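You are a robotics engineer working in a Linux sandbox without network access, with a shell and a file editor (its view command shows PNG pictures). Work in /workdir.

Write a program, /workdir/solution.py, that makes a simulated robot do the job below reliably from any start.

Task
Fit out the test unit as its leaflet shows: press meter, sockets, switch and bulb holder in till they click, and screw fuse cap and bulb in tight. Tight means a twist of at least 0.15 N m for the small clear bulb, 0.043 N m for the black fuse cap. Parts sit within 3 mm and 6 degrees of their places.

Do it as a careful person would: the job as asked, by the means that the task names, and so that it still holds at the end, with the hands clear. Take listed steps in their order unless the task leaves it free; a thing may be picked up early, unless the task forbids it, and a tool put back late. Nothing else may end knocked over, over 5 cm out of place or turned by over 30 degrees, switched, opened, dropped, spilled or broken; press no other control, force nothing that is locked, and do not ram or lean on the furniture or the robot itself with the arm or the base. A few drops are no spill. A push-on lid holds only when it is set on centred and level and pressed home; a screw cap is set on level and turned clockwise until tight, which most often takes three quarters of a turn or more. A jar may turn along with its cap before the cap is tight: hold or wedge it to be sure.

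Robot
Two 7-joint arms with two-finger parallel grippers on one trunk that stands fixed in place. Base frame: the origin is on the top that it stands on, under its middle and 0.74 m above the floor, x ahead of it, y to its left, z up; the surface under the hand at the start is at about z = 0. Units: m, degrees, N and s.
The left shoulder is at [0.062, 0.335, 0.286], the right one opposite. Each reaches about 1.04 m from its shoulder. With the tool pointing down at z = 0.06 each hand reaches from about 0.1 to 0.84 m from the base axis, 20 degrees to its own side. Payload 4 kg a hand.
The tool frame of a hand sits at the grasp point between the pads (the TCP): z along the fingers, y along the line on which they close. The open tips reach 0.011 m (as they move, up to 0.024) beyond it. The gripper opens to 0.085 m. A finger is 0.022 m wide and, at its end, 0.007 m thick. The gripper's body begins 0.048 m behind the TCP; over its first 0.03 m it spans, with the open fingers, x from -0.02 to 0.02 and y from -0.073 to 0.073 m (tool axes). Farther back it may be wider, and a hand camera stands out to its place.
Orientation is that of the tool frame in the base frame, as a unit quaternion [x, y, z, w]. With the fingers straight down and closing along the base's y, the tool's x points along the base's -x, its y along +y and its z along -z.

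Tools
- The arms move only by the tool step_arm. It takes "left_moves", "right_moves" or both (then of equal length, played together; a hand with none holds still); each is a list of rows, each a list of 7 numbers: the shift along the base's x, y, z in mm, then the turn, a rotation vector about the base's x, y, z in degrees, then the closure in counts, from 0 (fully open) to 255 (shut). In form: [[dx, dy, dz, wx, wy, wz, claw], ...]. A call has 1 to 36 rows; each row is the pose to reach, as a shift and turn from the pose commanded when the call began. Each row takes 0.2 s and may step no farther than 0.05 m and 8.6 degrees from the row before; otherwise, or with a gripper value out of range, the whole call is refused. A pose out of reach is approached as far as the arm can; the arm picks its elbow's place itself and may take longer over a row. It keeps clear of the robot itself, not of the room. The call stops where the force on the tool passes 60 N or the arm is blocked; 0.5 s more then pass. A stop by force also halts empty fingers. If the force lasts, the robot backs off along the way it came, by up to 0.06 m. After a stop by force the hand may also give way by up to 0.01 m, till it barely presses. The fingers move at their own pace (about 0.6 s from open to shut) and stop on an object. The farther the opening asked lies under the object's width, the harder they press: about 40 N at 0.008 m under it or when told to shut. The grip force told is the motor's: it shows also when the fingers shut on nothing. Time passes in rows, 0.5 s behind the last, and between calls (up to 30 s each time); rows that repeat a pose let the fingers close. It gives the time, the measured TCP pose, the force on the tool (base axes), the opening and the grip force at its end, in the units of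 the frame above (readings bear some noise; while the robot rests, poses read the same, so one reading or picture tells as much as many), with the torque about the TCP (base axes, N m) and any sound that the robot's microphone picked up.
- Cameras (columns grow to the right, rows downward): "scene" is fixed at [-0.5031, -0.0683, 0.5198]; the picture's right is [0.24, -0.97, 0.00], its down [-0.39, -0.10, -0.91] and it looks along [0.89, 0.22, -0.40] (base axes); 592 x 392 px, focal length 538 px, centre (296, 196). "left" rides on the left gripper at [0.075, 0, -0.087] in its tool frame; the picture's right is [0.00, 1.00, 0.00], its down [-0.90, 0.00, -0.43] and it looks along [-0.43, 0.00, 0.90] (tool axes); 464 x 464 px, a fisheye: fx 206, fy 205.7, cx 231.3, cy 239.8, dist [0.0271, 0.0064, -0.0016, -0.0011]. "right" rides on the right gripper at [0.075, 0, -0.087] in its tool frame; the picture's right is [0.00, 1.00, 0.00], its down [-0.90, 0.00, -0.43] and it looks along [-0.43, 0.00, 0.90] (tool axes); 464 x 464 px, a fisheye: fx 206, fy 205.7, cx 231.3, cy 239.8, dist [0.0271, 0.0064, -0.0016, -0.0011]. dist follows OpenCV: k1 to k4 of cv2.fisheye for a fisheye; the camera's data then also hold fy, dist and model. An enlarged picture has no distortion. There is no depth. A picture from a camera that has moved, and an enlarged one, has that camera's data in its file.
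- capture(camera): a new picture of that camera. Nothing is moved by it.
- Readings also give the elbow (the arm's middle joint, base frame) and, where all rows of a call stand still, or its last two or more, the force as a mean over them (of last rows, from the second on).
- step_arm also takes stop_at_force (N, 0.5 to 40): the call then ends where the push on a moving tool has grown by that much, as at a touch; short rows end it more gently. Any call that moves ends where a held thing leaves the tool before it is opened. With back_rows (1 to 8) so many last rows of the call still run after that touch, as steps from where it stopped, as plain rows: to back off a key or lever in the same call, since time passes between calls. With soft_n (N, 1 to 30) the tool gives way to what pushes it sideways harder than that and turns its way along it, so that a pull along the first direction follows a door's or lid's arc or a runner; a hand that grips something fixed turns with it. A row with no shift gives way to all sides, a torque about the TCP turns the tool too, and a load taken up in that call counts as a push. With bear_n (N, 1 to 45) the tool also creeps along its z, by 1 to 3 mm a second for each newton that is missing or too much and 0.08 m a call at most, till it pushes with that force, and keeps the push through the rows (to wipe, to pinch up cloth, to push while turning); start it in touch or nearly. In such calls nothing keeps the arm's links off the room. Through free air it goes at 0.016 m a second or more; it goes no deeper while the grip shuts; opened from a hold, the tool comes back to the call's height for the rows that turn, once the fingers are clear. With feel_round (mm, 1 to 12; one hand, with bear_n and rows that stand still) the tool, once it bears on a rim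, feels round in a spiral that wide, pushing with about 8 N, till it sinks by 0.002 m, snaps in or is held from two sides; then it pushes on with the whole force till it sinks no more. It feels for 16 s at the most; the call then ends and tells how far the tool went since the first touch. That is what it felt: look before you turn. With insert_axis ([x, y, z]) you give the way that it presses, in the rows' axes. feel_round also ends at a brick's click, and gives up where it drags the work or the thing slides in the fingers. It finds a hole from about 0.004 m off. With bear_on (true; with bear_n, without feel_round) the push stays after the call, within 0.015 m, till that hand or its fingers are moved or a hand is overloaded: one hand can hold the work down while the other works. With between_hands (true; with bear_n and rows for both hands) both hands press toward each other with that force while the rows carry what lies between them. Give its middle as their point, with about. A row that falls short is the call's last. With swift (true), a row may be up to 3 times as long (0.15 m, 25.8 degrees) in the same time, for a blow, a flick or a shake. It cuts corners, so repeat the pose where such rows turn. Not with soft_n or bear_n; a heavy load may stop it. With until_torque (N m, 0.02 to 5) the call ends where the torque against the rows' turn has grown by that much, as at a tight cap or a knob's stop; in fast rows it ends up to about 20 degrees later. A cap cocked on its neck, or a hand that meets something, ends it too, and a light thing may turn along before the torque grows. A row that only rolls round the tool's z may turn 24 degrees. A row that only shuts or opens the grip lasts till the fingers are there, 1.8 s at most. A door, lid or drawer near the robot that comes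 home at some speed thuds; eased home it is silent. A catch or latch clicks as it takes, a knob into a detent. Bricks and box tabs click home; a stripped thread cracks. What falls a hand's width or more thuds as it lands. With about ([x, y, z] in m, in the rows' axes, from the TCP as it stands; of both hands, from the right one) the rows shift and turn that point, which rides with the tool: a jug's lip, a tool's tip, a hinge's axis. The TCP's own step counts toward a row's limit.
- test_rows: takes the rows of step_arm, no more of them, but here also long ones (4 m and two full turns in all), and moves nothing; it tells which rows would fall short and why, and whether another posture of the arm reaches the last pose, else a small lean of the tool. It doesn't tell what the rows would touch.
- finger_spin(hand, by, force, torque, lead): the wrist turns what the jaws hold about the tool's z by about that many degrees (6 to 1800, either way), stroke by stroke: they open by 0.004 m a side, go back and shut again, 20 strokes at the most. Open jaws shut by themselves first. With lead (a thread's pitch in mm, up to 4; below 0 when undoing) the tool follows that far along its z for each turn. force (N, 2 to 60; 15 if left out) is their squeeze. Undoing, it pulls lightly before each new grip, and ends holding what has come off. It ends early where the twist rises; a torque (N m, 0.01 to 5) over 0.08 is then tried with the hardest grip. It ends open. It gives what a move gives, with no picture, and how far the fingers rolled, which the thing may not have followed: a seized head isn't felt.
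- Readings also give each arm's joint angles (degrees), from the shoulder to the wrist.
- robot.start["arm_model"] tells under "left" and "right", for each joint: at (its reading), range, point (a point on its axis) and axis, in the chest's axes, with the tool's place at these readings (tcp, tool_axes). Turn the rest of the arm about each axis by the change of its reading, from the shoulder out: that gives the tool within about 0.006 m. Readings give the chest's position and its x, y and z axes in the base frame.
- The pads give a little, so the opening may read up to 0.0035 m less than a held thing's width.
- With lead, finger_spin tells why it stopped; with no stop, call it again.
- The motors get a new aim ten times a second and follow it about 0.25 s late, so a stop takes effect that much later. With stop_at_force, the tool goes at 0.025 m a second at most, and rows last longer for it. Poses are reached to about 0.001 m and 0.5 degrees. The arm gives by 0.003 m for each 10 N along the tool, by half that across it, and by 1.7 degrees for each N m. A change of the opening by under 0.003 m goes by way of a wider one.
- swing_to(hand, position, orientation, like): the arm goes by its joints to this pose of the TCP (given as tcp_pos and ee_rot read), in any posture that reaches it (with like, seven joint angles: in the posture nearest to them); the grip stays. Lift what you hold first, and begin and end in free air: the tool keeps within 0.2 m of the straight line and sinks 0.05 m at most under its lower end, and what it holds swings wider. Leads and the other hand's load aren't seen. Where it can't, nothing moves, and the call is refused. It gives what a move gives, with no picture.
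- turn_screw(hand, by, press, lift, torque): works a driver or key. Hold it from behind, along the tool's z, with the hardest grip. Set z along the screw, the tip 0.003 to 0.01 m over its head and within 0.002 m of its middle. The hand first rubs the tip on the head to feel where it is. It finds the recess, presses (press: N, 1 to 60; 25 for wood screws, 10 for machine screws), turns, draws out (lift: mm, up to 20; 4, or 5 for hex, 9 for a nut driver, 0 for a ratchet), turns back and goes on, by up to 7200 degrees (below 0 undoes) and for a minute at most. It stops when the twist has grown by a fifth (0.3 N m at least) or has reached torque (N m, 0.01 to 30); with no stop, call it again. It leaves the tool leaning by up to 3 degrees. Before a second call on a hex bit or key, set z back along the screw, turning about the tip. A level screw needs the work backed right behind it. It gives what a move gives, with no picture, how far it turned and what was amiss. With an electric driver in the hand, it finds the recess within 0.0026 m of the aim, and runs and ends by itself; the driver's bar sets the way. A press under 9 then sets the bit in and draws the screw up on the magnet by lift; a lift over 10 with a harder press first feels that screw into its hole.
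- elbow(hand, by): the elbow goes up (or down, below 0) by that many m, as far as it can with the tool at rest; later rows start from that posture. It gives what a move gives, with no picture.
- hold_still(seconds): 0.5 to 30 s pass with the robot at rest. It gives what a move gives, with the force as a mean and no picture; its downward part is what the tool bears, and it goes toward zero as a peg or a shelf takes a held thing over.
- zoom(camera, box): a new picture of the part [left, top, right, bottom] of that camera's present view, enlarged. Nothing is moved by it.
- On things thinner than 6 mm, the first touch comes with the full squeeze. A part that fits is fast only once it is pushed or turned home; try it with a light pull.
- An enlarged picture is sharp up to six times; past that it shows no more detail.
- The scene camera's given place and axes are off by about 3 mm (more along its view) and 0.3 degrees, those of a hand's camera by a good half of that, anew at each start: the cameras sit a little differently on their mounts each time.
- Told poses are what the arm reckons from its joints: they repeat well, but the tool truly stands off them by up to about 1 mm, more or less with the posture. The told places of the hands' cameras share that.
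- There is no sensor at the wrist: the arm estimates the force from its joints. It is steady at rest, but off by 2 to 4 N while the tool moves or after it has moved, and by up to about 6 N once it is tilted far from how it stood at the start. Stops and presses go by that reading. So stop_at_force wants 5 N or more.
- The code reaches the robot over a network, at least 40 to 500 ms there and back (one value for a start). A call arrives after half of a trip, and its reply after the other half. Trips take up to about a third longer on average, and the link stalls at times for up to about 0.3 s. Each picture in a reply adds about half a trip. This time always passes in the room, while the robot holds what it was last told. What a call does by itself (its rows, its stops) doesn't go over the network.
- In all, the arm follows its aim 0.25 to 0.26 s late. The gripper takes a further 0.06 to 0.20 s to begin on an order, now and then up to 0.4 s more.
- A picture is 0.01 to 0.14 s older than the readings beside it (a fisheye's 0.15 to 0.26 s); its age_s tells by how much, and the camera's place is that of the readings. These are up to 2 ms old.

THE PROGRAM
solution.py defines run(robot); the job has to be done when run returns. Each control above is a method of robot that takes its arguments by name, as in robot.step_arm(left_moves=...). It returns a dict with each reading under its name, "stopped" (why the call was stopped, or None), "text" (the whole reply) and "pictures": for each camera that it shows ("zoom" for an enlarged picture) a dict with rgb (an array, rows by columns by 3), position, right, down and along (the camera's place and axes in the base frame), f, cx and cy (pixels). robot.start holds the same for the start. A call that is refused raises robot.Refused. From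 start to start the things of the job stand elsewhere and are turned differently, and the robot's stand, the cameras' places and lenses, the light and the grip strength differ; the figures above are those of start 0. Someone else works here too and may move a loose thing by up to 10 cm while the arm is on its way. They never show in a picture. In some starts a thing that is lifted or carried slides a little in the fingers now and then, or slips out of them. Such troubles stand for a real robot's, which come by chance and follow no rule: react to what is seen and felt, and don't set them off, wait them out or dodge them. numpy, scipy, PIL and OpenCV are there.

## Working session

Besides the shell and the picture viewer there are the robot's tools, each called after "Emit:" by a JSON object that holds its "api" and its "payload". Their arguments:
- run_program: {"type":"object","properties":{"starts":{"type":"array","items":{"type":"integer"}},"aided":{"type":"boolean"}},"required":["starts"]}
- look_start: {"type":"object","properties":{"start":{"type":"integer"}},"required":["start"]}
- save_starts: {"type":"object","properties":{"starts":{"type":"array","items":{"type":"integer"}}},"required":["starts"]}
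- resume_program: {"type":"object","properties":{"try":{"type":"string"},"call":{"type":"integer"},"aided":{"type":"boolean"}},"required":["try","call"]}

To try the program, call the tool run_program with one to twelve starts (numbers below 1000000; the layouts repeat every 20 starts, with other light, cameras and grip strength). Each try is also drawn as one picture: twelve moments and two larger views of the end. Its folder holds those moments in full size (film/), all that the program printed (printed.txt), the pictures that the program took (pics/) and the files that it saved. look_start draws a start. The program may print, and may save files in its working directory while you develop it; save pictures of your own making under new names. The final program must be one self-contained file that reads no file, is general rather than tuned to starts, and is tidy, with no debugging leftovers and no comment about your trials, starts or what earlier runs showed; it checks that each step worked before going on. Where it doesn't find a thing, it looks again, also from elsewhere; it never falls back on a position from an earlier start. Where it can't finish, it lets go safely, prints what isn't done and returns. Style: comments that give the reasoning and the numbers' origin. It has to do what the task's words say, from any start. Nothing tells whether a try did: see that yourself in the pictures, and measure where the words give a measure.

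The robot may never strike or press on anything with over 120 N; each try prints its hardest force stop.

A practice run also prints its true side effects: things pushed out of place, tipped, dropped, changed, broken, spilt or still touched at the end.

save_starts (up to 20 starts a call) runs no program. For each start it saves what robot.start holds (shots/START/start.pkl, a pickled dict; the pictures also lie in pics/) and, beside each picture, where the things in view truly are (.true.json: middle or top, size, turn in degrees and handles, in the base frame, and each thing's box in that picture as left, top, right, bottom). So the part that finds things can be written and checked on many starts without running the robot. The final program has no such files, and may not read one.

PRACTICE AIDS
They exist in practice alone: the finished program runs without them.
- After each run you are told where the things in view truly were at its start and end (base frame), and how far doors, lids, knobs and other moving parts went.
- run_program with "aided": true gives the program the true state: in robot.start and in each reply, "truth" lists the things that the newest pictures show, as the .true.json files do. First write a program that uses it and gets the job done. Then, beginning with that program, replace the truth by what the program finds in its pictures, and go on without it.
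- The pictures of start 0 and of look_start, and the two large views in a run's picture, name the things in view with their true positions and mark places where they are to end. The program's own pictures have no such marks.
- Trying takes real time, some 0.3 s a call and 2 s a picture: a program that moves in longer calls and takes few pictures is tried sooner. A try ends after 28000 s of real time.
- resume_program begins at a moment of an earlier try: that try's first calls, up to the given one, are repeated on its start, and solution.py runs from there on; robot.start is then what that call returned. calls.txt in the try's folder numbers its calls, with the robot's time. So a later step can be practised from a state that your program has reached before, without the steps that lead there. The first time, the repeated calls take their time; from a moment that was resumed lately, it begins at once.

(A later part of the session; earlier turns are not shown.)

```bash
        gaps, found = find_edges(view, pixels, normals, steps, pixel_span)
        lever = np.radians(np.cross(points - where[:3, 3], outward))
        slopes, left = (np.c_[outward, lever] * per_mm[:, None])[found], gaps[found]
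        # Least squares with Cauchy weights. Neighbouring edge points err together, so each counts
        # as if it were uncertain by 3 pixels against the freedom.
        design, wanted = slopes @ freedom, left + slopes @ step_between(expected, where)
        for width in (1, 0.5, 0.3, 0.3):
            weighted = design.T / (1 + (left / (width * pixel_span)) ** 2) / 3 ** 2
            amounts = np.linalg.solve(weighted @ design + np.eye(6), weighted @ wanted)
            left = wanted - design @ amounts
        where = moved(expected, freedom @ amounts)
        share = np.sum(abs(left) < 0.6 * pixel_span) / len(points)
    return where, share


'''
s=s.replace("def visible_outline(thing, others, eye, spacing):","def visible_outline(thing, others, eye):").replace('''    pieces = [solid.outline(''','''    spacing = thing.radius / 40
    pieces = [solid.outline(''')
open('/workdir/src/30_vision.py','w').write(s)
EOF
cat > src/40_arm.py <<'EOF'
# ------------------------------------------------------------------------------------------- arms

def camera_pose(picture):
    axes = np.column_stack([picture["right"], picture["down"], picture["along"]])
    return moved(np.eye(4), np.r_[1000 * np.array(picture["position"]),
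                                  Rotation.from_matrix(axes).as_rotvec(degrees=True)])


class Arm:
    """One arm with its gripper and camera. held is what it carries, posed in the tool frame."""

    def __init__(self, robot, side):
        self.robot, self.side, self.reading = robot, side, robot.start
        self.closure, self.held = 0, None
        left = side == "left"
        self.shoulder = np.array([60, 330 if left else -330, 285.8])
        self.inward = -1 if left else 1
        # The signs that turn the joints' readings into the angles used here, alike for both arms.
        self.senses = np.array([-1, 1, 1, 1, 1, 1, 1] if left else [1, 1, -1, 1, -1, 1, -1])
        # Ready, the hand is over the middle of the table and above the leaflet. Parked, the arm
        # stands upright on its column, where the other one passes under it.
        self.ready = np.array([50 * self.inward, 19, 0, 79, 0, 82, 0])
        self.parked = np.array([50 * self.inward, -12, 0, 22, 0, 105, 0])
        self.lens = robot.start["pictures"][side]
        self.told_mount = self.mount = inv(self.pose) @ camera_pose(self.lens)

    def read(self, name):
        return np.array(self.reading[f"{self.side}_{name}"], float)

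    @property
    def pose(self):
        turn = Rotation.from_quat(self.read("ee_rot")).as_rotvec(degrees=True)
        return moved(np.eye(4), np.r_[1000 * self.read("tcp_pos"), turn])

    @property
    def angles(self):
        return self.read("joint angles") * self.senses

    @property
    def width(self):
        return 1000 * float(self.read("gripper_width"))

    @property
    def hand(self):
        return hand_model(round(self.width))

    def frames(self, angles):
        """The frames at shoulder, elbow, wrist and TCP, each with z along the next link."""
        upper = pose(*self.shoulder, angles[0], angles[1])
        fore = upper @ pose(0, 0, UPPER_ARM, angles[2], angles[3])
        wrist = fore @ pose(0, 0, FOREARM, angles[4], angles[5])
        return upper, fore, wrist, wrist @ pose(0, 0, WRIST, angles[6] + 180)

    def links(self, angles):
        return [link.at(frame) for link, frame in zip(LINKS, self.frames(angles))]

    def body(self):
        return [self.hand.at(self.pose)] + self.links(self.angles)

    def angles_for(self, where):
        """The joint angles for a tool pose with the elbow up; None near a limit or singularity."""
        wrist = where[:3, 3] - WRIST * where[:3, 2] - self.shoulder
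        span = norm(wrist)
        if not 255 < span < 728:  # the elbow bent by 143 and by 16 degrees
            return None
        bend = np.arccos((span ** 2 - UPPER_ARM ** 2 - FOREARM ** 2) / (2 * UPPER_ARM * FOREARM))
        lean = np.arccos(wrist[2] / span) - np.arcsin(FOREARM * np.sin(bend) / span)
        heading, lean, bend = heading_of(wrist), np.degrees(lean), np.degrees(bend)
        rest = pose(yaw=heading, pitch=lean + bend)[:3, :3].T @ where[:3, :3]
        angles = np.array([heading, lean, 0, bend, heading_of(rest[:, 2]), tilt_of(rest),
                           -heading_of(rest[2])])
        fine = lean > 5 and abs(angles[4]) < 135 and 5 < angles[5] < 112 and abs(heading) < 150
        return angles if fine else None

    def act(self, control, **arguments):
        try:
            self.reading = getattr(self.robot, control)(**arguments)
        except self.robot.Refused as refusal:
            raise Setback(f"{control} was refused: {refusal}") from refusal
        return self.reading

    def follow(self, poses, **options):
        """Go through the poses, one a row. Tells whether the arm got to the last of them."""
        for first in range(0, len(poses), 22):  # less than half a turn a call
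            start, batch = self.pose, poses[first:first + 22]
            rows = [[*step_between(start, where).tolist(), self.closure] for where in batch]
            if self.act("step_arm", **{f"{self.side}_moves": rows}, **options)["stopped"]:
                return False
            if norm(step_between(self.pose, batch[-1])) > 6:
                return False
        return True

    def line(self, goal, stride=20.0, **options):
        start = self.pose
        step = step_between(start, goal)
        rows = int(max(norm(step[:3]) / stride, norm(step[3:]) / 5)) + 1
        return self.follow([moved(start, step * (k + 1) / rows) for k in range(rows)], **options)

    def set_opening(self, opening):
        self.closure = int(round(np.interp(opening, OPENINGS, COUNTS)))
        self.follow([self.pose] * 2)

    def swing(self, angles):
        goal = self.frames(angles)[-1]
        self.act("swing_to", hand=self.side, position=(goal[:3, 3] / 1000).tolist(),
                 orientation=Rotation.from_matrix(goal[:3, :3]).as_quat().tolist(),
                 like=(angles * self.senses).tolist())
        if norm(step_between(self.pose, goal)) > 20:
            raise Setback(f"the {self.side} arm didn't get where it was to swing")

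    def raise_elbow(self):
        """The elbow drifts aside as the tool turns. This puts it back where it is planned for."""
        planned = self.angles_for(self.pose)
        if planned is not None:
            off = self.frames(planned)[1][:3, 3] - self.frames(self.angles)[1][:3, 3]
            if norm(off) > 70:
                self.act("elbow", hand=self.side, by=float(off[2]) / 1000 + 0.02)

    def view(self, picture):
        return View(picture, camera_pose(picture) @ inv(self.told_mount) @ self.mount)

    def capture(self):
        return self.view(self.robot.capture(camera=self.side)["pictures"][self.side])

    def zoom(self, point, radius):
        """An enlarged picture of a ball around a point; six times at most, as more adds nothing."""
        wide = View(self.lens, self.pose @ self.mount)
        ball = unit_length(np.array(list(itertools.product((-1, 0, 1), repeat=3))))
        pixels = wide.project(point + radius * ball)
        side = np.clip(np.ptp(pixels, axis=0).max(), wide.size[0] / 6, wide.size[0] / 2)
        corner = np.clip((pixels.min(0) + pixels.max(0) - side) / 2, 0, wide.size - side)
        frame = [int(edge) for edge in (*corner, *(corner + side))]
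        return self.view(self.robot.zoom(camera=self.side, box=frame)["pictures"]["zoom"])

    def calibrate(self):
        """Find where the camera truly sits on the hand, from how it sees the open fingers."""
        hand = self.pose
        view = self.zoom(hand[:3, 3], 56)
        # Whatever lies behind the black fingers is brighter than they are.
        backdrop = [Thing("backdrop", [block(900, 900, (60, 70), GREY)], hand)]
        model = Thing("fingers", fingers(self.width))
        seen, share = max(
            (fit(model.at(hand @ pose(*offset)), view, backdrop, [4, 4, 4, 0, 0, 0],
                 (4, 3, 2, 1, 0.5), expected=hand)
             for offset in itertools.product((-2, 2), repeat=3)), key=lambda each: each[1])
        if share < 0.4:
            raise Setback(f"the {self.side} camera doesn't show its fingers")
        self.mount = inv(seen) @ view.camera


def strain(angles):
    """How awkward a posture is: each term reaches 1 some way before its joint's limit."""
    return np.sum(((angles[3:] - [85, 0, 60, 0]) / [60, 100, 55, 100]) ** 4)


EOF
cat > src/50_bench.py <<'EOF'
# -------------------------------------------------------------------------------------- the bench

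FREE = 12.0  # the distance kept from everything at travelling speed
LINK_SLACK = 25.0  # kept in addition by the links, whose place is only roughly known
RECOGNISED = 0.6  # the least merit with which a thing counts as found


class Bench:
    """What is known of the things on the table, and how the arms look at them and pass them.

    One arm works at a time, while the other is parked.
    """

    def __init__(self, robot):
        self.arms = [Arm(robot, "right"), Arm(robot, "left")]
        self.arm = self.arms[0]
        self.table = Thing("table", [block(4000, 4000, (-40, 0), TABLE)], np.eye(4))
        self.bare = np.empty((0, 2))  # the corners of the area that was seen to be table
        self.unit, self.stand = Thing("unit", UNIT), Thing("stand", STAND)
        self.leaflet = Thing("leaflet", LEAFLET, plain=False)
        self.wall = Thing("wall", [box((-900, 900), (0, 900), (0, 1200), PAPER)], plain=False)
        self.parts = parts_in_order()

    def loose(self):
        return [self.stand] + [part for part in self.parts if not part.fitted]

    def missing(self):
        return [thing for thing in self.loose() if thing.pose is None]

    def things(self, *but):
        """The things in the room whose places are known."""
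        names = [thing.name for thing in but]
        return [thing for thing in (self.unit, self.stand, *self.parts, self.leaflet, TRUNK,
                                    self.wall, self.table)
                if thing.pose is not None and thing.name not in names]

    def scenery(self, *but):
        return self.things(*but) + self.arms[0].body() + self.arms[1].body()

    def past_edge(self, points):
        """How far points lie outside the area that was seen to be table."""
        sides = ConvexHull(self.bare).equations
        return (points[..., :2] @ sides[:, :2].T + sides[:, 2]).max(-1)

    # .................................................................................... moving

    def clearance(self, arm, where, carried, things):
        """The least distance that an arm keeps at a tool pose, up to FREE; -1 if out of reach.

        carried: the hand and what it holds, posed in the tool frame.
        """
        angles = arm.angles_for(where)
        if angles is None:
            return -1.0
        least = FREE
        for thing in carried:
            least = thing.at(where @ thing.pose).gap(things, least)
        if least > 0:
            other = self.arms[arm is self.arms[0]]
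            parked = other.links(other.parked)
            least = carried[0].at(where).gap(parked, least)
            tall = parked + [each for each in (self.leaflet, self.wall) if each.pose is not None]
            for link, more in zip(arm.links(angles), ([], [TRUNK], [TRUNK])):
                least = link.gap(tall + more, least + LINK_SLACK) - LINK_SLACK
        return least

    def route(self, arm, start, goal):
        """Tool poses, a row apart, on the shortest of a few ways that keeps clear; None if none."""
        def state(where, near=0.0):
            # The wrist can't turn on past its limit, so yaw is counted from the arm's heading.
            turns = Rotation.from_matrix((where @ DOWNWARD)[:3, :3]).as_euler("ZYX", degrees=True)
            middle = heading_of(where[:3, 3] - arm.shoulder) + near
            return np.r_[where[:3, 3], middle + wrapped(turns[0] - middle), turns[1:]]

        def raised(end, height):
            return np.r_[end[:2], max(end[2], height), end[3:]]

        def over_hub(end, height):
            twist = end[3] - heading_of(end[:3] - arm.shoulder)
            return np.r_[hub, height, arm.ready[0] + twist, 0, 0]

        def rows(way):
            for one, two in zip(way, way[1:]):
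                count = np.ceil(max(norm(two[:3] - one[:3]) / 30, abs(two - one)[3:].sum() / 7.5))
                for each in np.linspace(one, two, int(count) + 1)[1:]:
                    yield pose(*each) @ DOWNWARD

        first = state(start, -arm.angles[6] if arm is self.arm else 0.0)
        last, hub = state(goal), arm.frames(arm.ready)[-1][:2, 3]
        ways = []
        for height in (0, 120, 150, 180, 220, 270, 330):
            ends = [raised(first, height)], [raised(last, height)]
            detour = [over_hub(first, height), over_hub(last, height)]
            ways += [[first, *before, *middle, *after, last] for before in (ends[0], [])
                     for middle in ([], detour) for after in (ends[1], [])]
        ways.sort(key=lambda way: norm(np.diff(way, axis=0)[:, :3], axis=1).sum())
        carried, things = [arm.hand] + [arm.held] * bool(arm.held), self.things()
        # A hand that is already nearer to something than it should be may at least move away.
        needed = min(FREE - 3, self.clearance(arm, start, carried, things) - 0.5)
        for way in ways:
            if all(self.clearance(arm, where, carried, things) >= min(needed + 2 * k, FREE - 3)
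                   for k, where in enumerate(rows(way))):
                return list(rows(way))
        return None

    def travel(self, goal):
        arm = self.arm
        poses = self.route(arm, arm.pose, goal)
        if poses is None:
            raise Setback("there is no clear way for the hand")
        if not arm.follow(poses):
            raise Setback(f"the hand was stopped on its way ({arm.reading['stopped']})")
        arm.raise_elbow()

    def withdraw(self):
        self.travel(self.arm.frames(self.arm.ready)[-1])

    def use(self, arm):
        if arm is not self.arm:
            self.withdraw()
            self.arm.swing(self.arm.parked)
            self.arm = arm
            arm.swing(arm.ready)

    def go_and_look(self, targets, slants, distance):
        """Bring a camera to where it sees some points, from the first slant that allows it."""
        centre, options = targets.mean(0), []
        things = [thing for thing in self.things() if norm(thing.middle - centre) > 15]
        for (rank, slant), azimuth in itertools.product(enumerate(slants), range(0, 360, 20)):
            eye = apply(pose(*centre, azimuth, slant), distance * UP)
            reach = entries(things, eye, unit_length(targets - eye)).min(0)
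            hidden = np.mean(reach < norm(targets - eye, axis=1) - 2)
            # Turned 60 degrees aside, the camera looks past its own fingers.
            for arm, aside in itertools.product(self.arms, (-60, 60)):
                where = pose(*eye, azimuth + aside) @ DOWNWARD @ pose(*-arm.mount[:3, 3])
                angles = arm.angles_for(where)
                if angles is not None and abs(angles[6]) < 130:
                    way = norm(step_between(arm.pose, where)) / 300 if arm is self.arm else 4
                    options.append((20 * hidden + 4 * rank + strain(angles) + way, arm, where))
        for _, arm, where in sorted(options, key=lambda option: option[0]):
            if self.clearance(arm, where, [arm.hand], self.things()) >= FREE:
                self.use(arm)
                self.travel(where)
                return True
        return False

    # ................................................................................... looking

    def overview(self, view, level=0.0, cell=2.5):
        """A wide picture as a patch under the camera. It also shows how far the table goes."""
        patch = Patch(view, self.scenery(), [*view.eye[:2], level], 1.3 * view.eye[2], cell)
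        # Only areas 40 mm wide count: the floor and the next bench have small blue things too.
        seen = patch.eye + (patch.rays * patch.depth[..., None])[
            minimum_filter(patch.bare, int(40 / cell), mode="constant")]
        points = np.vstack([self.bare, seen[:, :2]])
        if len(points) > 100:
            self.bare = points[ConvexHull(points).vertices]
        return patch

    def refine(self, thing, around=None, radius=None, shift=3.0, turn=3.0):
        """Measure a thing anew from where the camera is. Tells whether it is still there."""
        view = self.arm.zoom(thing.middle if around is None else around, radius or thing.radius + 8)
        where, share = fit(thing, view, self.scenery(thing), leeway(thing, shift, turn),
                           (1.3 * shift, shift, shift / 2, 0.8, 0.5))
        if share > 0.45:
            thing.pose = where
        return share > 0.45

    def find_unit(self):
        """Find the unit from above, and the leaflet behind it. The wall is behind the leaflet."""
        def best(patch, guesses):
            return max((patch.slide(guess) for guess in guesses), key=lambda each: each[0])

        view = self.arm.capture()
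        self.unit.pose = None
        patch = self.overview(view, PANEL, 4.0)
        self.unit.pose = best(patch, [self.unit.at(pose(*view.eye[:2], 0, yaw))
                                      for yaw in range(0, 360, 5)])[1]
        if not self.refine(self.unit, shift=8):
            self.unit.pose = None
            return False
        hem, behind = Thing("leaflet", LEAFLET_HEM), self.unit.pose @ pose(y=150)
        patch = Patch(view, self.scenery(), behind[:3, 3], 380, 4.0)
        patch.valid &= abs(apply(inv(behind), patch.points)[..., 1] - 30) < 130
        share, hem.pose = best(patch, [hem.at(behind @ pose(yaw=yaw)) for yaw in range(-20, 21, 2)])
        if share < 0.3:
            return False
        self.leaflet.pose = fit(hem, view, self.scenery(), [20, 20, 0, 0, 0, 3], (16, 10, 6, 4))[0]
        rear = apply(inv(self.unit.pose) @ self.leaflet.pose, self.leaflet.corners)[:, 1].max()
        self.wall.pose = self.unit.pose @ pose(y=rear)
        return True

    def guesses(self, thing, centre, attitudes):
        """The poses in which a thing could rest near a point: on the table or on the panel."""
        over_unit = self.unit.solids[0].distance(apply(inv(self.unit.pose), [[*centre[:2], 20]]))
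        for tilt, spin in attitudes:
            for yaw in range(0, 360 if tilt % 180 else thing.repeat, 15):
                where = pose(*centre, yaw, tilt) @ pose(yaw=spin) @ pose(*-thing.centre)
                yield thing.at(thing.resting(where, PANEL if over_unit < 0 else 0.0))

    def identify(self, centre, radius):
        """Find out from an enlarged picture which loose thing is at a point, and how it lies."""
        view, known, best = self.arm.zoom(centre, radius + 20), self.scenery(), (0.0, None)
        for upright in (True, False):
            guesses = [guess for thing in self.loose() for guess in
                       self.guesses(thing, centre, [(0, 0)] if upright else thing.fallen)]
            best = max(best, recognise(view, known, guesses, centre, radius + 30),
                       key=lambda each: each[0])
            if best[0] > 0.85:
                break
        merit, found = best
        for thing in self.loose():
            if merit > RECOGNISED and thing.name == found.name and (
                    thing.pose is None or merit > thing.merit):
                thing.pose, thing.merit = found.pose, merit

    def scan(self):
        """Take a wide picture, forget what it shows to be gone, and identify what is new in it."""
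        view = self.arm.capture()
        for thing in self.loose():
            if thing.pose is not None and norm(thing.middle - view.eye) < 1.6 * view.eye[2]:
                patch = Patch(view, self.scenery(thing), thing.middle, 2 * thing.radius, 1.5)
                explained, in_sight = patch.explained(thing)
                if in_sight > 0.7 and explained < 0.1:
                    thing.pose = None
        tried, patch = [], None
        while self.missing():
            patch = self.overview(view)
            spots = [(centre, radius) for centre, radius in patch.strange_spots()
                     if radius < 130 and self.past_edge(centre) < 15
                     and all(norm(centre - other) > 10 for other in tried)]
            if not spots:
                break
            for centre, radius in sorted(spots, key=lambda spot: norm(spot[0] - view.eye)):
                if self.missing():
                    tried.append(centre)
                    self.identify(centre, radius)
        return view

    def search(self):
        """Look over the table, from here and then from above what is hidden, till all is found."""
        unseen = np.array(list(itertools.product(range(-200, 801, 20), range(-800, 801, 20), [10.0])))
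        unseen = unseen[norm(unseen, axis=1) < 850]
        for thing in self.things(*self.parts):
            for solid in thing.solids:
                unseen = unseen[solid.distance(apply(inv(thing.pose), unseen)) > 5]
        for _ in range(14):
            view = self.scan()
            if not self.missing():
                return
            way = unseen - view.eye
            in_sight = entries(self.scenery(), view.eye, unit_length(way)).min(0) > norm(way, axis=1)
            # Beyond 45 degrees from the vertical a small part is easily overlooked.
            in_sight &= view.shows(view.project(unseen)) & (norm(way, axis=1) < 1.4 * view.eye[2])
            unseen = unseen[~in_sight]
            while True:
                left = unseen[self.past_edge(unseen) < 20]
                if not len(left):
                    return
                # Parts are laid out around the unit, so hidden places near it come first.
                weights = np.exp(-norm(left - self.unit.middle, axis=1) / 150)
                close = norm(left[:, None] - left, axis=2) < 70
                best = (close @ weights).argmax()
                unseen = unseen[norm(unseen - left[best], axis=1) >= 70]
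                if self.go_and_look(left[close[best]], (10, 25, 40), 370):
                    break

    def get_ready(self):
        """Bring both arms into a known posture, calibrate their cameras and find everything."""
        for arm in self.arms:
            # A swing may sink by 50 mm, and the leaflet stands 265 mm high.
            arm.line(shifted(arm.pose, max(0, 350 - arm.pose[2, 3]) * UP))
        right, left = self.arms
        left.calibrate()
        left.swing(left.parked)
        right.swing(right.ready)
        right.calibrate()
        for turn in (0, 20, -15, 35):
            if turn:
                right.swing(right.ready + [turn, 0, 0, 0, 0, 0, 0])
            if self.find_unit():
                self.search()
                return
        raise Setback("the test unit and its leaflet were not found")

    def inspect(self, part):
        """Make sure of a part from close by, and measure what stands near it from the same place.

        A slanted view also shows how a foot is turned under a wider top.
        """
        if part.pose is None:
            self.search()
        if part.pose is None:
            raise Setback("it was not found")
        self.go_and_look(apply(part.pose, part.corners), (50, 35, 15), 300)
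        centre, part.pose = part.middle, None
        self.identify(centre, part.radius)
        if part.pose is not None:
            for thing in [self.unit, *self.loose()]:
                if thing is not part and thing.pose is not None and part.gap([thing], 30) < 30:
                    self.refine(thing)
        self.scan()
        if part.pose is None or norm(part.middle - centre) > 30:
            raise Setback("it is no longer where it was seen")


EOF
sed -i 's/        box((36, 76), (-45, 45), (-165, -133))\], plain=False)/        box((36, 76), (-45, 45), (-165, -133))], np.eye(4), plain=False)/' src/25_models.py
cat > src/60_plan.py <<'EOF'
# --------------------------------------------------------------------------------------- planning

# hold: the tool's pose in the part's frame. square: whether the pads lie flat on its sides.
Grasp = namedtuple("Grasp", "hold width opening square cost")
# where: the part's pose. host: the thing in whose hole that is, if any. hover: the tool's pose in
# free air from which it gets there in a straight line.
Place = namedtuple("Place", "where host hover cost")
Move = namedtuple("Move", "part arm grasp source target")


def grasps(part, leans):
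    """Ways to take hold of a part as it lies, with the fingers closing level, plainest first."""
    lying = 45 < tilt_of(part.pose) < 135
    boxlike = len(part.handles[0].corners) == 8
    heading = heading_of(part.pose[:3, 2 if lying else 0])
    options = []
    for turn, lean, offset, play, spare in itertools.product(
            range(0, 360, 15), leans, (0, -5, 5, -9, 9), (11, 6), (False, True)):
        square = turn % (180 if lying else 90 if boxlike else 15) == 0
        cost = abs(lean) / 15 + (offset / 4) ** 2 + 2 * (play < 10) + 4 * spare + 6 * (not square)
        options.append((cost, turn, lean, offset, play, spare, square))
    for cost, turn, lean, offset, play, spare, square in sorted(options):
        handle = part.handles[spare]
        frame = pose(*apply(part.pose, handle.centre), heading + turn)
        across = apply(inv(frame) @ part.pose, handle.corners)[:, 1]
        width = np.ptp(across) + 2 * handle.rounding
        # A leaning hand pivots on its pads' lower corner, so that they reach no deeper.
        pivot = frame @ pose(0, (across.min() + across.max()) / 2, PAD_CORNER - part.bite, 0, lean)
        hand = pivot @ DOWNWARD @ pose(offset - np.sign(lean) * (11 - PAD_CORNER), 0,
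                                       PAD_CORNER - np.interp(width, OPENINGS, TIPS))
        if abs(offset - np.sign(lean) * (11 - PAD_CORNER)) < 10 and width + play < OPENINGS[-1]:
            yield Grasp(inv(part.pose) @ hand, width, round(width + play), square, cost)


class Planner:
    """Chooses the next move that brings a part nearer to being fitted."""

    def __init__(self, bench):
        self.bench = bench

    def access(self, arm, part, grasp, host=None, margin=2.0):
        """How an arm gets to and from a grasp on a part at part.pose, as a Place; None if it can't."""
        bench, where = self.bench, part.pose @ grasp.hold
        angles = arm.angles_for(where)
        if angles is None or abs(angles[6]) > 135:
            return None
        hand, held = hand_model(grasp.opening), part.at(inv(grasp.hold))
        others = bench.things(part, bench.table)
        # The fingers may come down on a host as the part ends its way into the hole.
        end = shifted(where, 7 * UP) if host else where
        if hand.at(where).gap([bench.table, part], 2) < 1.5:
            return None
        at_end = bench.clearance(arm, end, [hand], others)
        for way in [UP] if host else [UP, -where[:3, 2]]:
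            least = at_end
            for distance in range(15, 166, 15):
                if least < margin:
                    break
                hover = shifted(where, distance * way)
                least = min(least, bench.clearance(arm, hover, [hand], others))
                if distance > 40 and bench.clearance(
                        arm, hover, [hand, held], bench.things(part) + [part]) >= FREE:
                    return Place(part.pose, host, hover, strain(angles) + 12 / least)
        return None

    def setdowns(self, arm, part, grasp, targets):
        """The targets, pairs of a pose and a host, at which an arm can let go of a grasp."""
        for where, host in targets:
            hand = where @ grasp.hold
            if abs(hand[2, 1]) < 0.15 and tilt_of(hand) < 62:
                place = self.access(arm, part.at(where), grasp, host)
                if place:
                    yield place

    def moves(self, part, choices, targets, margin):
        bench = self.bench
        for grasp in choices:
            # A part that is held askew may turn in the fingers: it can only be set down as it was.
            fitting = [(where, host) for where, host in targets
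                       if abs((where @ grasp.hold)[2, 1]) < 0.15 and (where @ grasp.hold)[2, 2] < -0.47
                       and (grasp.square or not host and where[2, :3] @ part.pose[2, :3] > 0.99)]
            for arm in sorted(bench.arms, key=lambda arm: arm is not bench.arm) if fitting else ():
                source = self.access(arm, part, grasp, margin=margin)
                if source:
                    target = self.setdown(arm, part, grasp, fitting)
                    if target:
                        yield Move(part, arm, grasp, source, target)

    def setdown(self, arm, part, grasp, targets):
        """The easiest of the targets, pairs of a pose and a host, to put a held part at."""
        def awkwardness(target):
            angles = arm.angles_for(target[0] @ grasp.hold)
            return np.inf if angles is None else strain(angles)

        for where, host in sorted(targets, key=awkwardness)[:20]:
            place = self.access(arm, part.at(where), grasp, host)
            if place:
                return place
        return None

    def best(self, moves, among):
        def cost(move):
            return (move.grasp.cost + move.source.cost + move.target.cost
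                    + 1.5 * (move.arm is not self.bench.arm))

        return min(itertools.islice(moves, among), key=cost, default=None)

    def spots(self, part):
        """A few well spread points of the table with room all round, near the middle of it."""
        bench = self.bench
        points = np.array(list(itertools.product(range(60, 620, 15), range(-400, 520, 15), [10.0])))
        room = 20 - bench.past_edge(points)
        for thing in bench.things(part, bench.table):
            for solid in thing.solids:
                room = np.minimum(room, solid.distance(apply(inv(thing.pose), points)))
        reach = [abs(norm(points[:, :2] - arm.shoulder[:2], axis=1) - 450) for arm in bench.arms]
        merit = np.minimum(room, 75) - 0.1 * np.min(reach, 0) - 0.03 * np.max(reach, 0)
        merit[(room < part.radius + 10) | (np.min(reach, 0) > 170)] = -np.inf
        for _ in range(4):
            if np.isfinite(merit.max()):
                spot = points[merit.argmax()]
                merit[norm(points - spot, axis=1) < 70] = -np.inf
                yield spot

    def on_table(self, part, attitudes):
        return [(part.resting(pose(*spot, yaw) @ attitude @ pose(*-part.centre)), None)
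                for spot in self.spots(part) for attitude in attitudes for yaw in range(0, 360, 30)]

    def upright_places(self, part):
        """Lists of targets at which a part can wait upright, the safer list first."""
        stand = self.bench.stand
        if part.nest is not None and stand.pose is not None:
            yield [(stand.pose @ part.nest @ pose(yaw=yaw), stand) for yaw in range(0, 360, 15)]
        yield self.on_table(part, [np.eye(4)])

    def direct(self, part):
        """The best move straight to the part's seat, with the hand along the part's axis."""
        unit = self.bench.unit
        above = part.thread.turns * part.thread.pitch if part.thread else 0
        targets = [(unit.pose @ part.seat @ pose(z=above, yaw=yaw), unit)
                   for yaw in range(0, 360, part.repeat)]
        # What is screwed in must be held on the axis about which the hand turns.
        choices = [grasp for grasp in grasps(part, [0])
                   if grasp.cost < 4 and (not part.thread or norm(grasp.hold[:2, 3]) < 2)]
        if tilt_of(part.pose) > 10:
            return None
        return self.best(self.moves(part, choices, targets, 2.5), 24)

    def aside(self, part, targets):
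        """The best move to one of some targets, by any grasp, with a wide margin if possible."""
        for margin in (5, 1.5):
            move = self.best(self.moves(part, grasps(part, range(-60, 61, 10)), targets, margin), 8)
            if move:
                return move
        return None

    def stand_up(self, part):
        return next(filter(None, (self.aside(part, each) for each in self.upright_places(part))), None)

    def turn_over(self, part):
        """A move that lays a fallen part where, and so that, it can be stood up next."""
        present = shifted(part.pose, -part.pose[:3, 3])
        sides = [pose(pitch=tilt) @ pose(yaw=spin + half) for tilt, spin in part.fallen
                 for half in (0, 180) if tilt < 135]
        targets = self.on_table(part, sides if tilt_of(part.pose) > 135 else [present])
        return (self.aside(part, [(where, host) for where, host in targets
                                  if self.can_be_raised(part.at(where))])
                or self.aside(part, self.on_table(part, [present])))

    def can_be_raised(self, part):
        """Whether a hand can lean far enough toward the top of a part that lies on its side."""
        choices = [grasp for grasp in itertools.islice(grasps(part, (-50, 50)), 4)
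                   if grasp.hold[2, 2] < 0]
        return any(self.access(arm, part, grasp, margin=8)
                   for arm in self.bench.arms for grasp in choices)

    def next_move(self, part):
        """A move of the part itself; None if it is hemmed in."""
        move = self.direct(part) or self.stand_up(part)
        return move or (self.turn_over(part) if tilt_of(part.pose) > 10 else None)


EOF
python3 - <<'EOF'
s=open('/workdir/src/60_plan.py').read()
a=s.index('    def setdowns('); b=s.index('    def moves(')
open('/workdir/src/60_plan.py','w').write(s[:a]+s[b:])
EOF
cat > src/70_job.py <<'EOF'
# ---------------------------------------------------------------------------------------- the job

TOUCH = 7  # N; the force reading wanders by up to 4 N while the arm moves
PRESS = 18  # N; the catches give at about 10 N, and parts slide in the grip from 22 N on
TRIES = 12  # moves and setbacks allowed for each part


class Fitter:
    """Handles the parts."""

    def __init__(self, bench):
        self.bench, self.planner = bench, Planner(bench)

    def fetch(self, move):
        """Pick a part up, looking again at each stage: it may be moved while the hand nears."""
        bench, (part, arm, grasp, source, _) = self.bench, move
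        bench.use(arm)
        if arm.width > grasp.opening:
            arm.set_opening(grasp.opening)
        bench.travel(source.hover)
        arm.set_opening(grasp.opening)
        lift = source.hover[:3, 3] - (source.where @ grasp.hold)[:3, 3]
        try:
            for stage in range(3):
                if not bench.refine(part) or norm(step_between(source.where, part.pose)[:3]) > 8:
                    part.pose = None
                    raise Setback("it is no longer where it was seen")
                goal = part.pose @ grasp.hold
                if stage and norm(step_between(arm.pose, goal)[:3]) < 1:
                    break
                if not arm.line(goal, 5, stop_at_force=TOUCH):
                    raise Setback("the hand didn't get down to it")
            # Glass gets about two thirds of the full squeeze, which comes 8 mm under the width.
            arm.set_opening(grasp.width - 6.5 if part.solids[0].colour == GLASS else 0)
            if arm.width < 10 or grasp.square and abs(arm.width - grasp.width + 0.5) > 3:
                part.pose = None
                raise Setback("the fingers didn't close on it")
            # The closing fingers centre it between them.
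            held = inv(arm.pose) @ part.pose
            arm.held, part.pose = part.at(shifted(held, [0, inv(grasp.hold)[1, 3] - held[1, 3], 0])), None
        finally:
            if not arm.held:
                arm.set_opening(grasp.opening)
            arm.line(shifted(arm.pose, lift), 10)

    def still_held(self):
        """Whether the part is still in the hand: without it, the fingers shut as far as asked."""
        arm = self.bench.arm
        if arm.held and arm.width < np.interp(-arm.closure, np.negative(COUNTS), OPENINGS) + 2:
            arm.held = None
        return bool(arm.held)

    def measure_held(self):
        """See how the part sits in the fingers. Between the pads it can slide and swivel."""
        bench, arm = self.bench, self.bench.arm
        hand, held = arm.pose, arm.held.at(arm.pose @ arm.held.pose)
        view, known = arm.zoom(held.middle, held.radius + 8), bench.scenery()
        axes = np.kron(np.eye(2), hand[:3, :3])
        firm = fit(held, view, known, axes * [1, 1, 0.7, 0.3, 0.7, 1.5], (2, 1.5, 0.8, 0.5))
        slid = [fit(held.at(hand @ pose(x, 0, z) @ arm.held.pose), view, known,
                    axes * [8, 1, 8, 0.5, 12, 1.5], (5, 4, 3, 2, 1.5, 0.8, 0.5), held.pose)
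                for x, z in ((0, 0), (-6, 0), (6, 0), (0, 8))]
        where, share = max(slid, key=lambda each: each[1])
        if firm[1] > share - 0.03 and norm(step_between(firm[0], where) / [1, 1, 1, 2, 2, 2]) < 2.5:
            where, share = firm
        if share < 0.35:
            raise Setback("it can't be made out in the hand")
        arm.held = held.at(inv(hand) @ where)

    def bring(self, place):
        """Carry the held part over a place. Gives the tool pose that puts it there."""
        bench, arm, where, host = self.bench, self.bench.arm, place.where, place.host
        if self.still_held():
            bench.travel(place.hover)
        if not self.still_held():
            raise Setback("it slipped out of the fingers")
        if host:
            self.measure_held()
            within = inv(host.pose) @ where
            if not bench.refine(host, (host.middle + arm.held.at(where).middle) / 2, 80):
                raise Setback(f"the {host.name} can't be made out")
            where = host.pose @ within
        return where @ inv(arm.held.pose)

    def lower_into(self, goal, depth):
        """Lower the held part into a hole, in which it is that deep when the tool is at goal."""
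        arm = self.bench.arm

        def entered():
            return arm.pose[2, 3] - goal[2, 3] < depth - 5

        # The arm stops short of its aim by much the same each time, so the second step is exact.
        for above in (depth + 9, depth + 4):
            if not arm.line(shifted(goal, above * UP), 10):
                raise Setback("the hand didn't get to the hole")
        arm.line(shifted(goal, -3 * UP), 1.5, stop_at_force=TOUCH)
        if not entered():
            arm.follow([arm.pose] * 4, bear_n=8, feel_round=3, insert_axis=[0, 0, -1])
        if not entered():
            raise Setback("it didn't go into its hole")

    def press_home(self, goal):
        """Press the part in till it clicks. If no click is heard, a light pull tells."""
        arm = self.bench.arm
        clicked = "snap" in arm.reading["text"]
        for _ in range(2):
            arm.line(shifted(arm.pose, -18 * UP), 1.0, stop_at_force=PRESS)
            clicked |= "snap" in arm.reading["text"]
            if clicked:
                return
        pressed = arm.pose
        arm.line(shifted(pressed, 7 * UP), 0.7, stop_at_force=TOUCH)
        if pressed[2, 3] - goal[2, 3] > 2 or arm.pose[2, 3] - pressed[2, 3] > 1.5:
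            raise Setback("it didn't click in")

    def screw_home(self, thread):
        """Turn the part till the twist is reached, and once more to see that it stays so."""
        arm, total = self.bench.arm, 0.0
        for _ in range(6):
            text = arm.act("finger_spin", hand=arm.side, by=360 * (thread.turns + 1), force=15,
                           torque=thread.torque, lead=thread.pitch)["text"]
            rolled = float(re.search(r"rolled: (-?[\d.]+)", text)[1])
            total += rolled
            if "torque asked" in text and rolled < 15 and total > 360 * (thread.turns - 0.5):
                return
        raise Setback("it didn't come tight")

    def let_go(self, part, grasp, place):
        arm = self.bench.arm
        arm.set_opening(grasp.opening)
        arm.held, part.pose = None, place.where
        arm.line(shifted(arm.pose, place.hover[:3, 3] - (place.where @ grasp.hold)[:3, 3]), 10)

    def set_down(self, part, grasp, place):
        arm, goal = self.bench.arm, self.bring(place)
        if place.host:
            self.lower_into(goal, STAND_TOP - part.nest[2, 3])
        else:
            arm.line(shifted(goal, 12 * UP), 10)
            arm.line(shifted(goal, -4 * UP), 1.0, stop_at_force=TOUCH)
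        self.let_go(part, grasp, place)

    def install(self, part, grasp, place):
        bench, arm, goal = self.bench, self.bench.arm, self.bring(place)
        slid = step_between(grasp.hold, inv(arm.held.pose))
        aside, askew = (2, 3) if part.thread else (7, 8)
        if norm(slid[:2]) > aside or not -2 < slid[2] < 5 or norm(slid[3:5]) > askew:
            raise Setback("it has slid in the fingers")
        self.lower_into(goal, (bench.unit.pose @ part.seat)[2, 3] + part.rim - place.where[2, 3])
        if part.thread:
            arm.held = None
            try:
                self.screw_home(part.thread)
            finally:
                self.let_go(part, grasp, place)
        else:
            self.press_home(goal)
            self.let_go(part, grasp, place)
        self.check(part)

    def check(self, part):
        """See that a part sits in its seat, well within the task's 3 mm and 6 degrees."""
        bench = self.bench
        part.pose = bench.unit.pose @ part.seat
        bench.refine(bench.unit, (bench.unit.middle + part.middle) / 2, 80)
        part.pose = seat = bench.unit.pose @ part.seat
        if not bench.refine(part, turn=2):
            part.pose = None
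            raise Setback("it doesn't show in its seat")
        off = step_between(seat, part.pose)
        if norm(off[:3]) > 2.5 or norm(off[3:]) > 5:
            raise Setback("it doesn't sit right")
        part.pose, part.fitted = seat, True

    def carry_out(self, move):
        """Make a move. If it fails with the part in the hand, the part is set down safely."""
        part, arm, grasp, source, target = move
        try:
            self.fetch(move)
            (self.install if target.host is self.bench.unit else self.set_down)(part, grasp, target)
        finally:
            if self.still_held():
                arm.line(shifted(arm.pose, max(0, target.hover[2, 3] - arm.pose[2, 3]) * UP), 5)
                grasp = grasp._replace(hold=inv(arm.held.pose))
                places = [self.planner.setdown(arm, part, grasp, targets)
                          for targets in self.planner.upright_places(part)]
                for place in filter(None, places + [source]):
                    try:
                        self.set_down(part, grasp, place)
                        break
                    except Setback:
                        if not self.still_held():
                            break
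                        arm.line(shifted(arm.pose, 30 * UP), 5)

    def advance(self, part):
        """Make one move with a part, or with a neighbour that hems it in."""
        bench = self.bench
        bench.inspect(part)
        move = self.planner.next_move(part)
        neighbours = [other for other in bench.parts if other is not part and not other.fitted
                      and other.pose is not None and part.gap([other], 60) < 60]
        for other in sorted(neighbours, key=lambda other: part.gap([other], 60)):
            move = move or self.planner.stand_up(other) or self.planner.turn_over(other)
        if not move:
            raise Setback("no hand can get at it")
        self.carry_out(move)

    def fit(self, part):
        for _ in range(TRIES):
            try:
                self.advance(part)
            except Setback as setback:
                print(f"{part.name}: {setback}")
            if part.fitted:
                return
        raise Setback(f"the {part.name} could not be fitted")


def run(robot):
    bench = Bench(robot)
    try:
        bench.get_ready()
        for part in bench.parts:
            Fitter(bench).fit(part)
    except Setback as setback:
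        print(f"Stopping: {setback}")
    try:
        bench.withdraw()
    except Setback as setback:
        print(f"The hand stays where it is: {setback}")
    undone = [part.name for part in bench.parts if not part.fitted]
    print("Not fitted: " + ", ".join(undone) if undone else "All parts are fitted.")
EOF
```

```text
(no output)
```

```bash
cd /workdir && ls && wc -l src/*.py dev/*.py
```

```text
dev
pics
runs
shots
solution.py
src
start0
view
    88 src/10_head.py
   144 src/20_shapes.py
   144 src/25_models.py
   141 src/30_vision.py
   115 src/35_search.py
   155 src/40_arm.py
   306 src/50_bench.py
   173 src/60_plan.py
   233 src/70_job.py
    20 dev/core.py
    39 dev/e1.py
    56 dev/e2.py
     9 dev/e3.py
    41 dev/e4.py
    24 dev/e5.py
    59 dev/e6.py
    12 dev/e7.py
    17 dev/lst.py
     7 dev/m1.py
    21 dev/m2.py
    25 dev/m3.py
    15 dev/m4.py
    82 dev/meas.py
    25 dev/meas2.py
    79 dev/mini.py
    12 dev/mont.py
    25 dev/ortho.py
  2067 total
```

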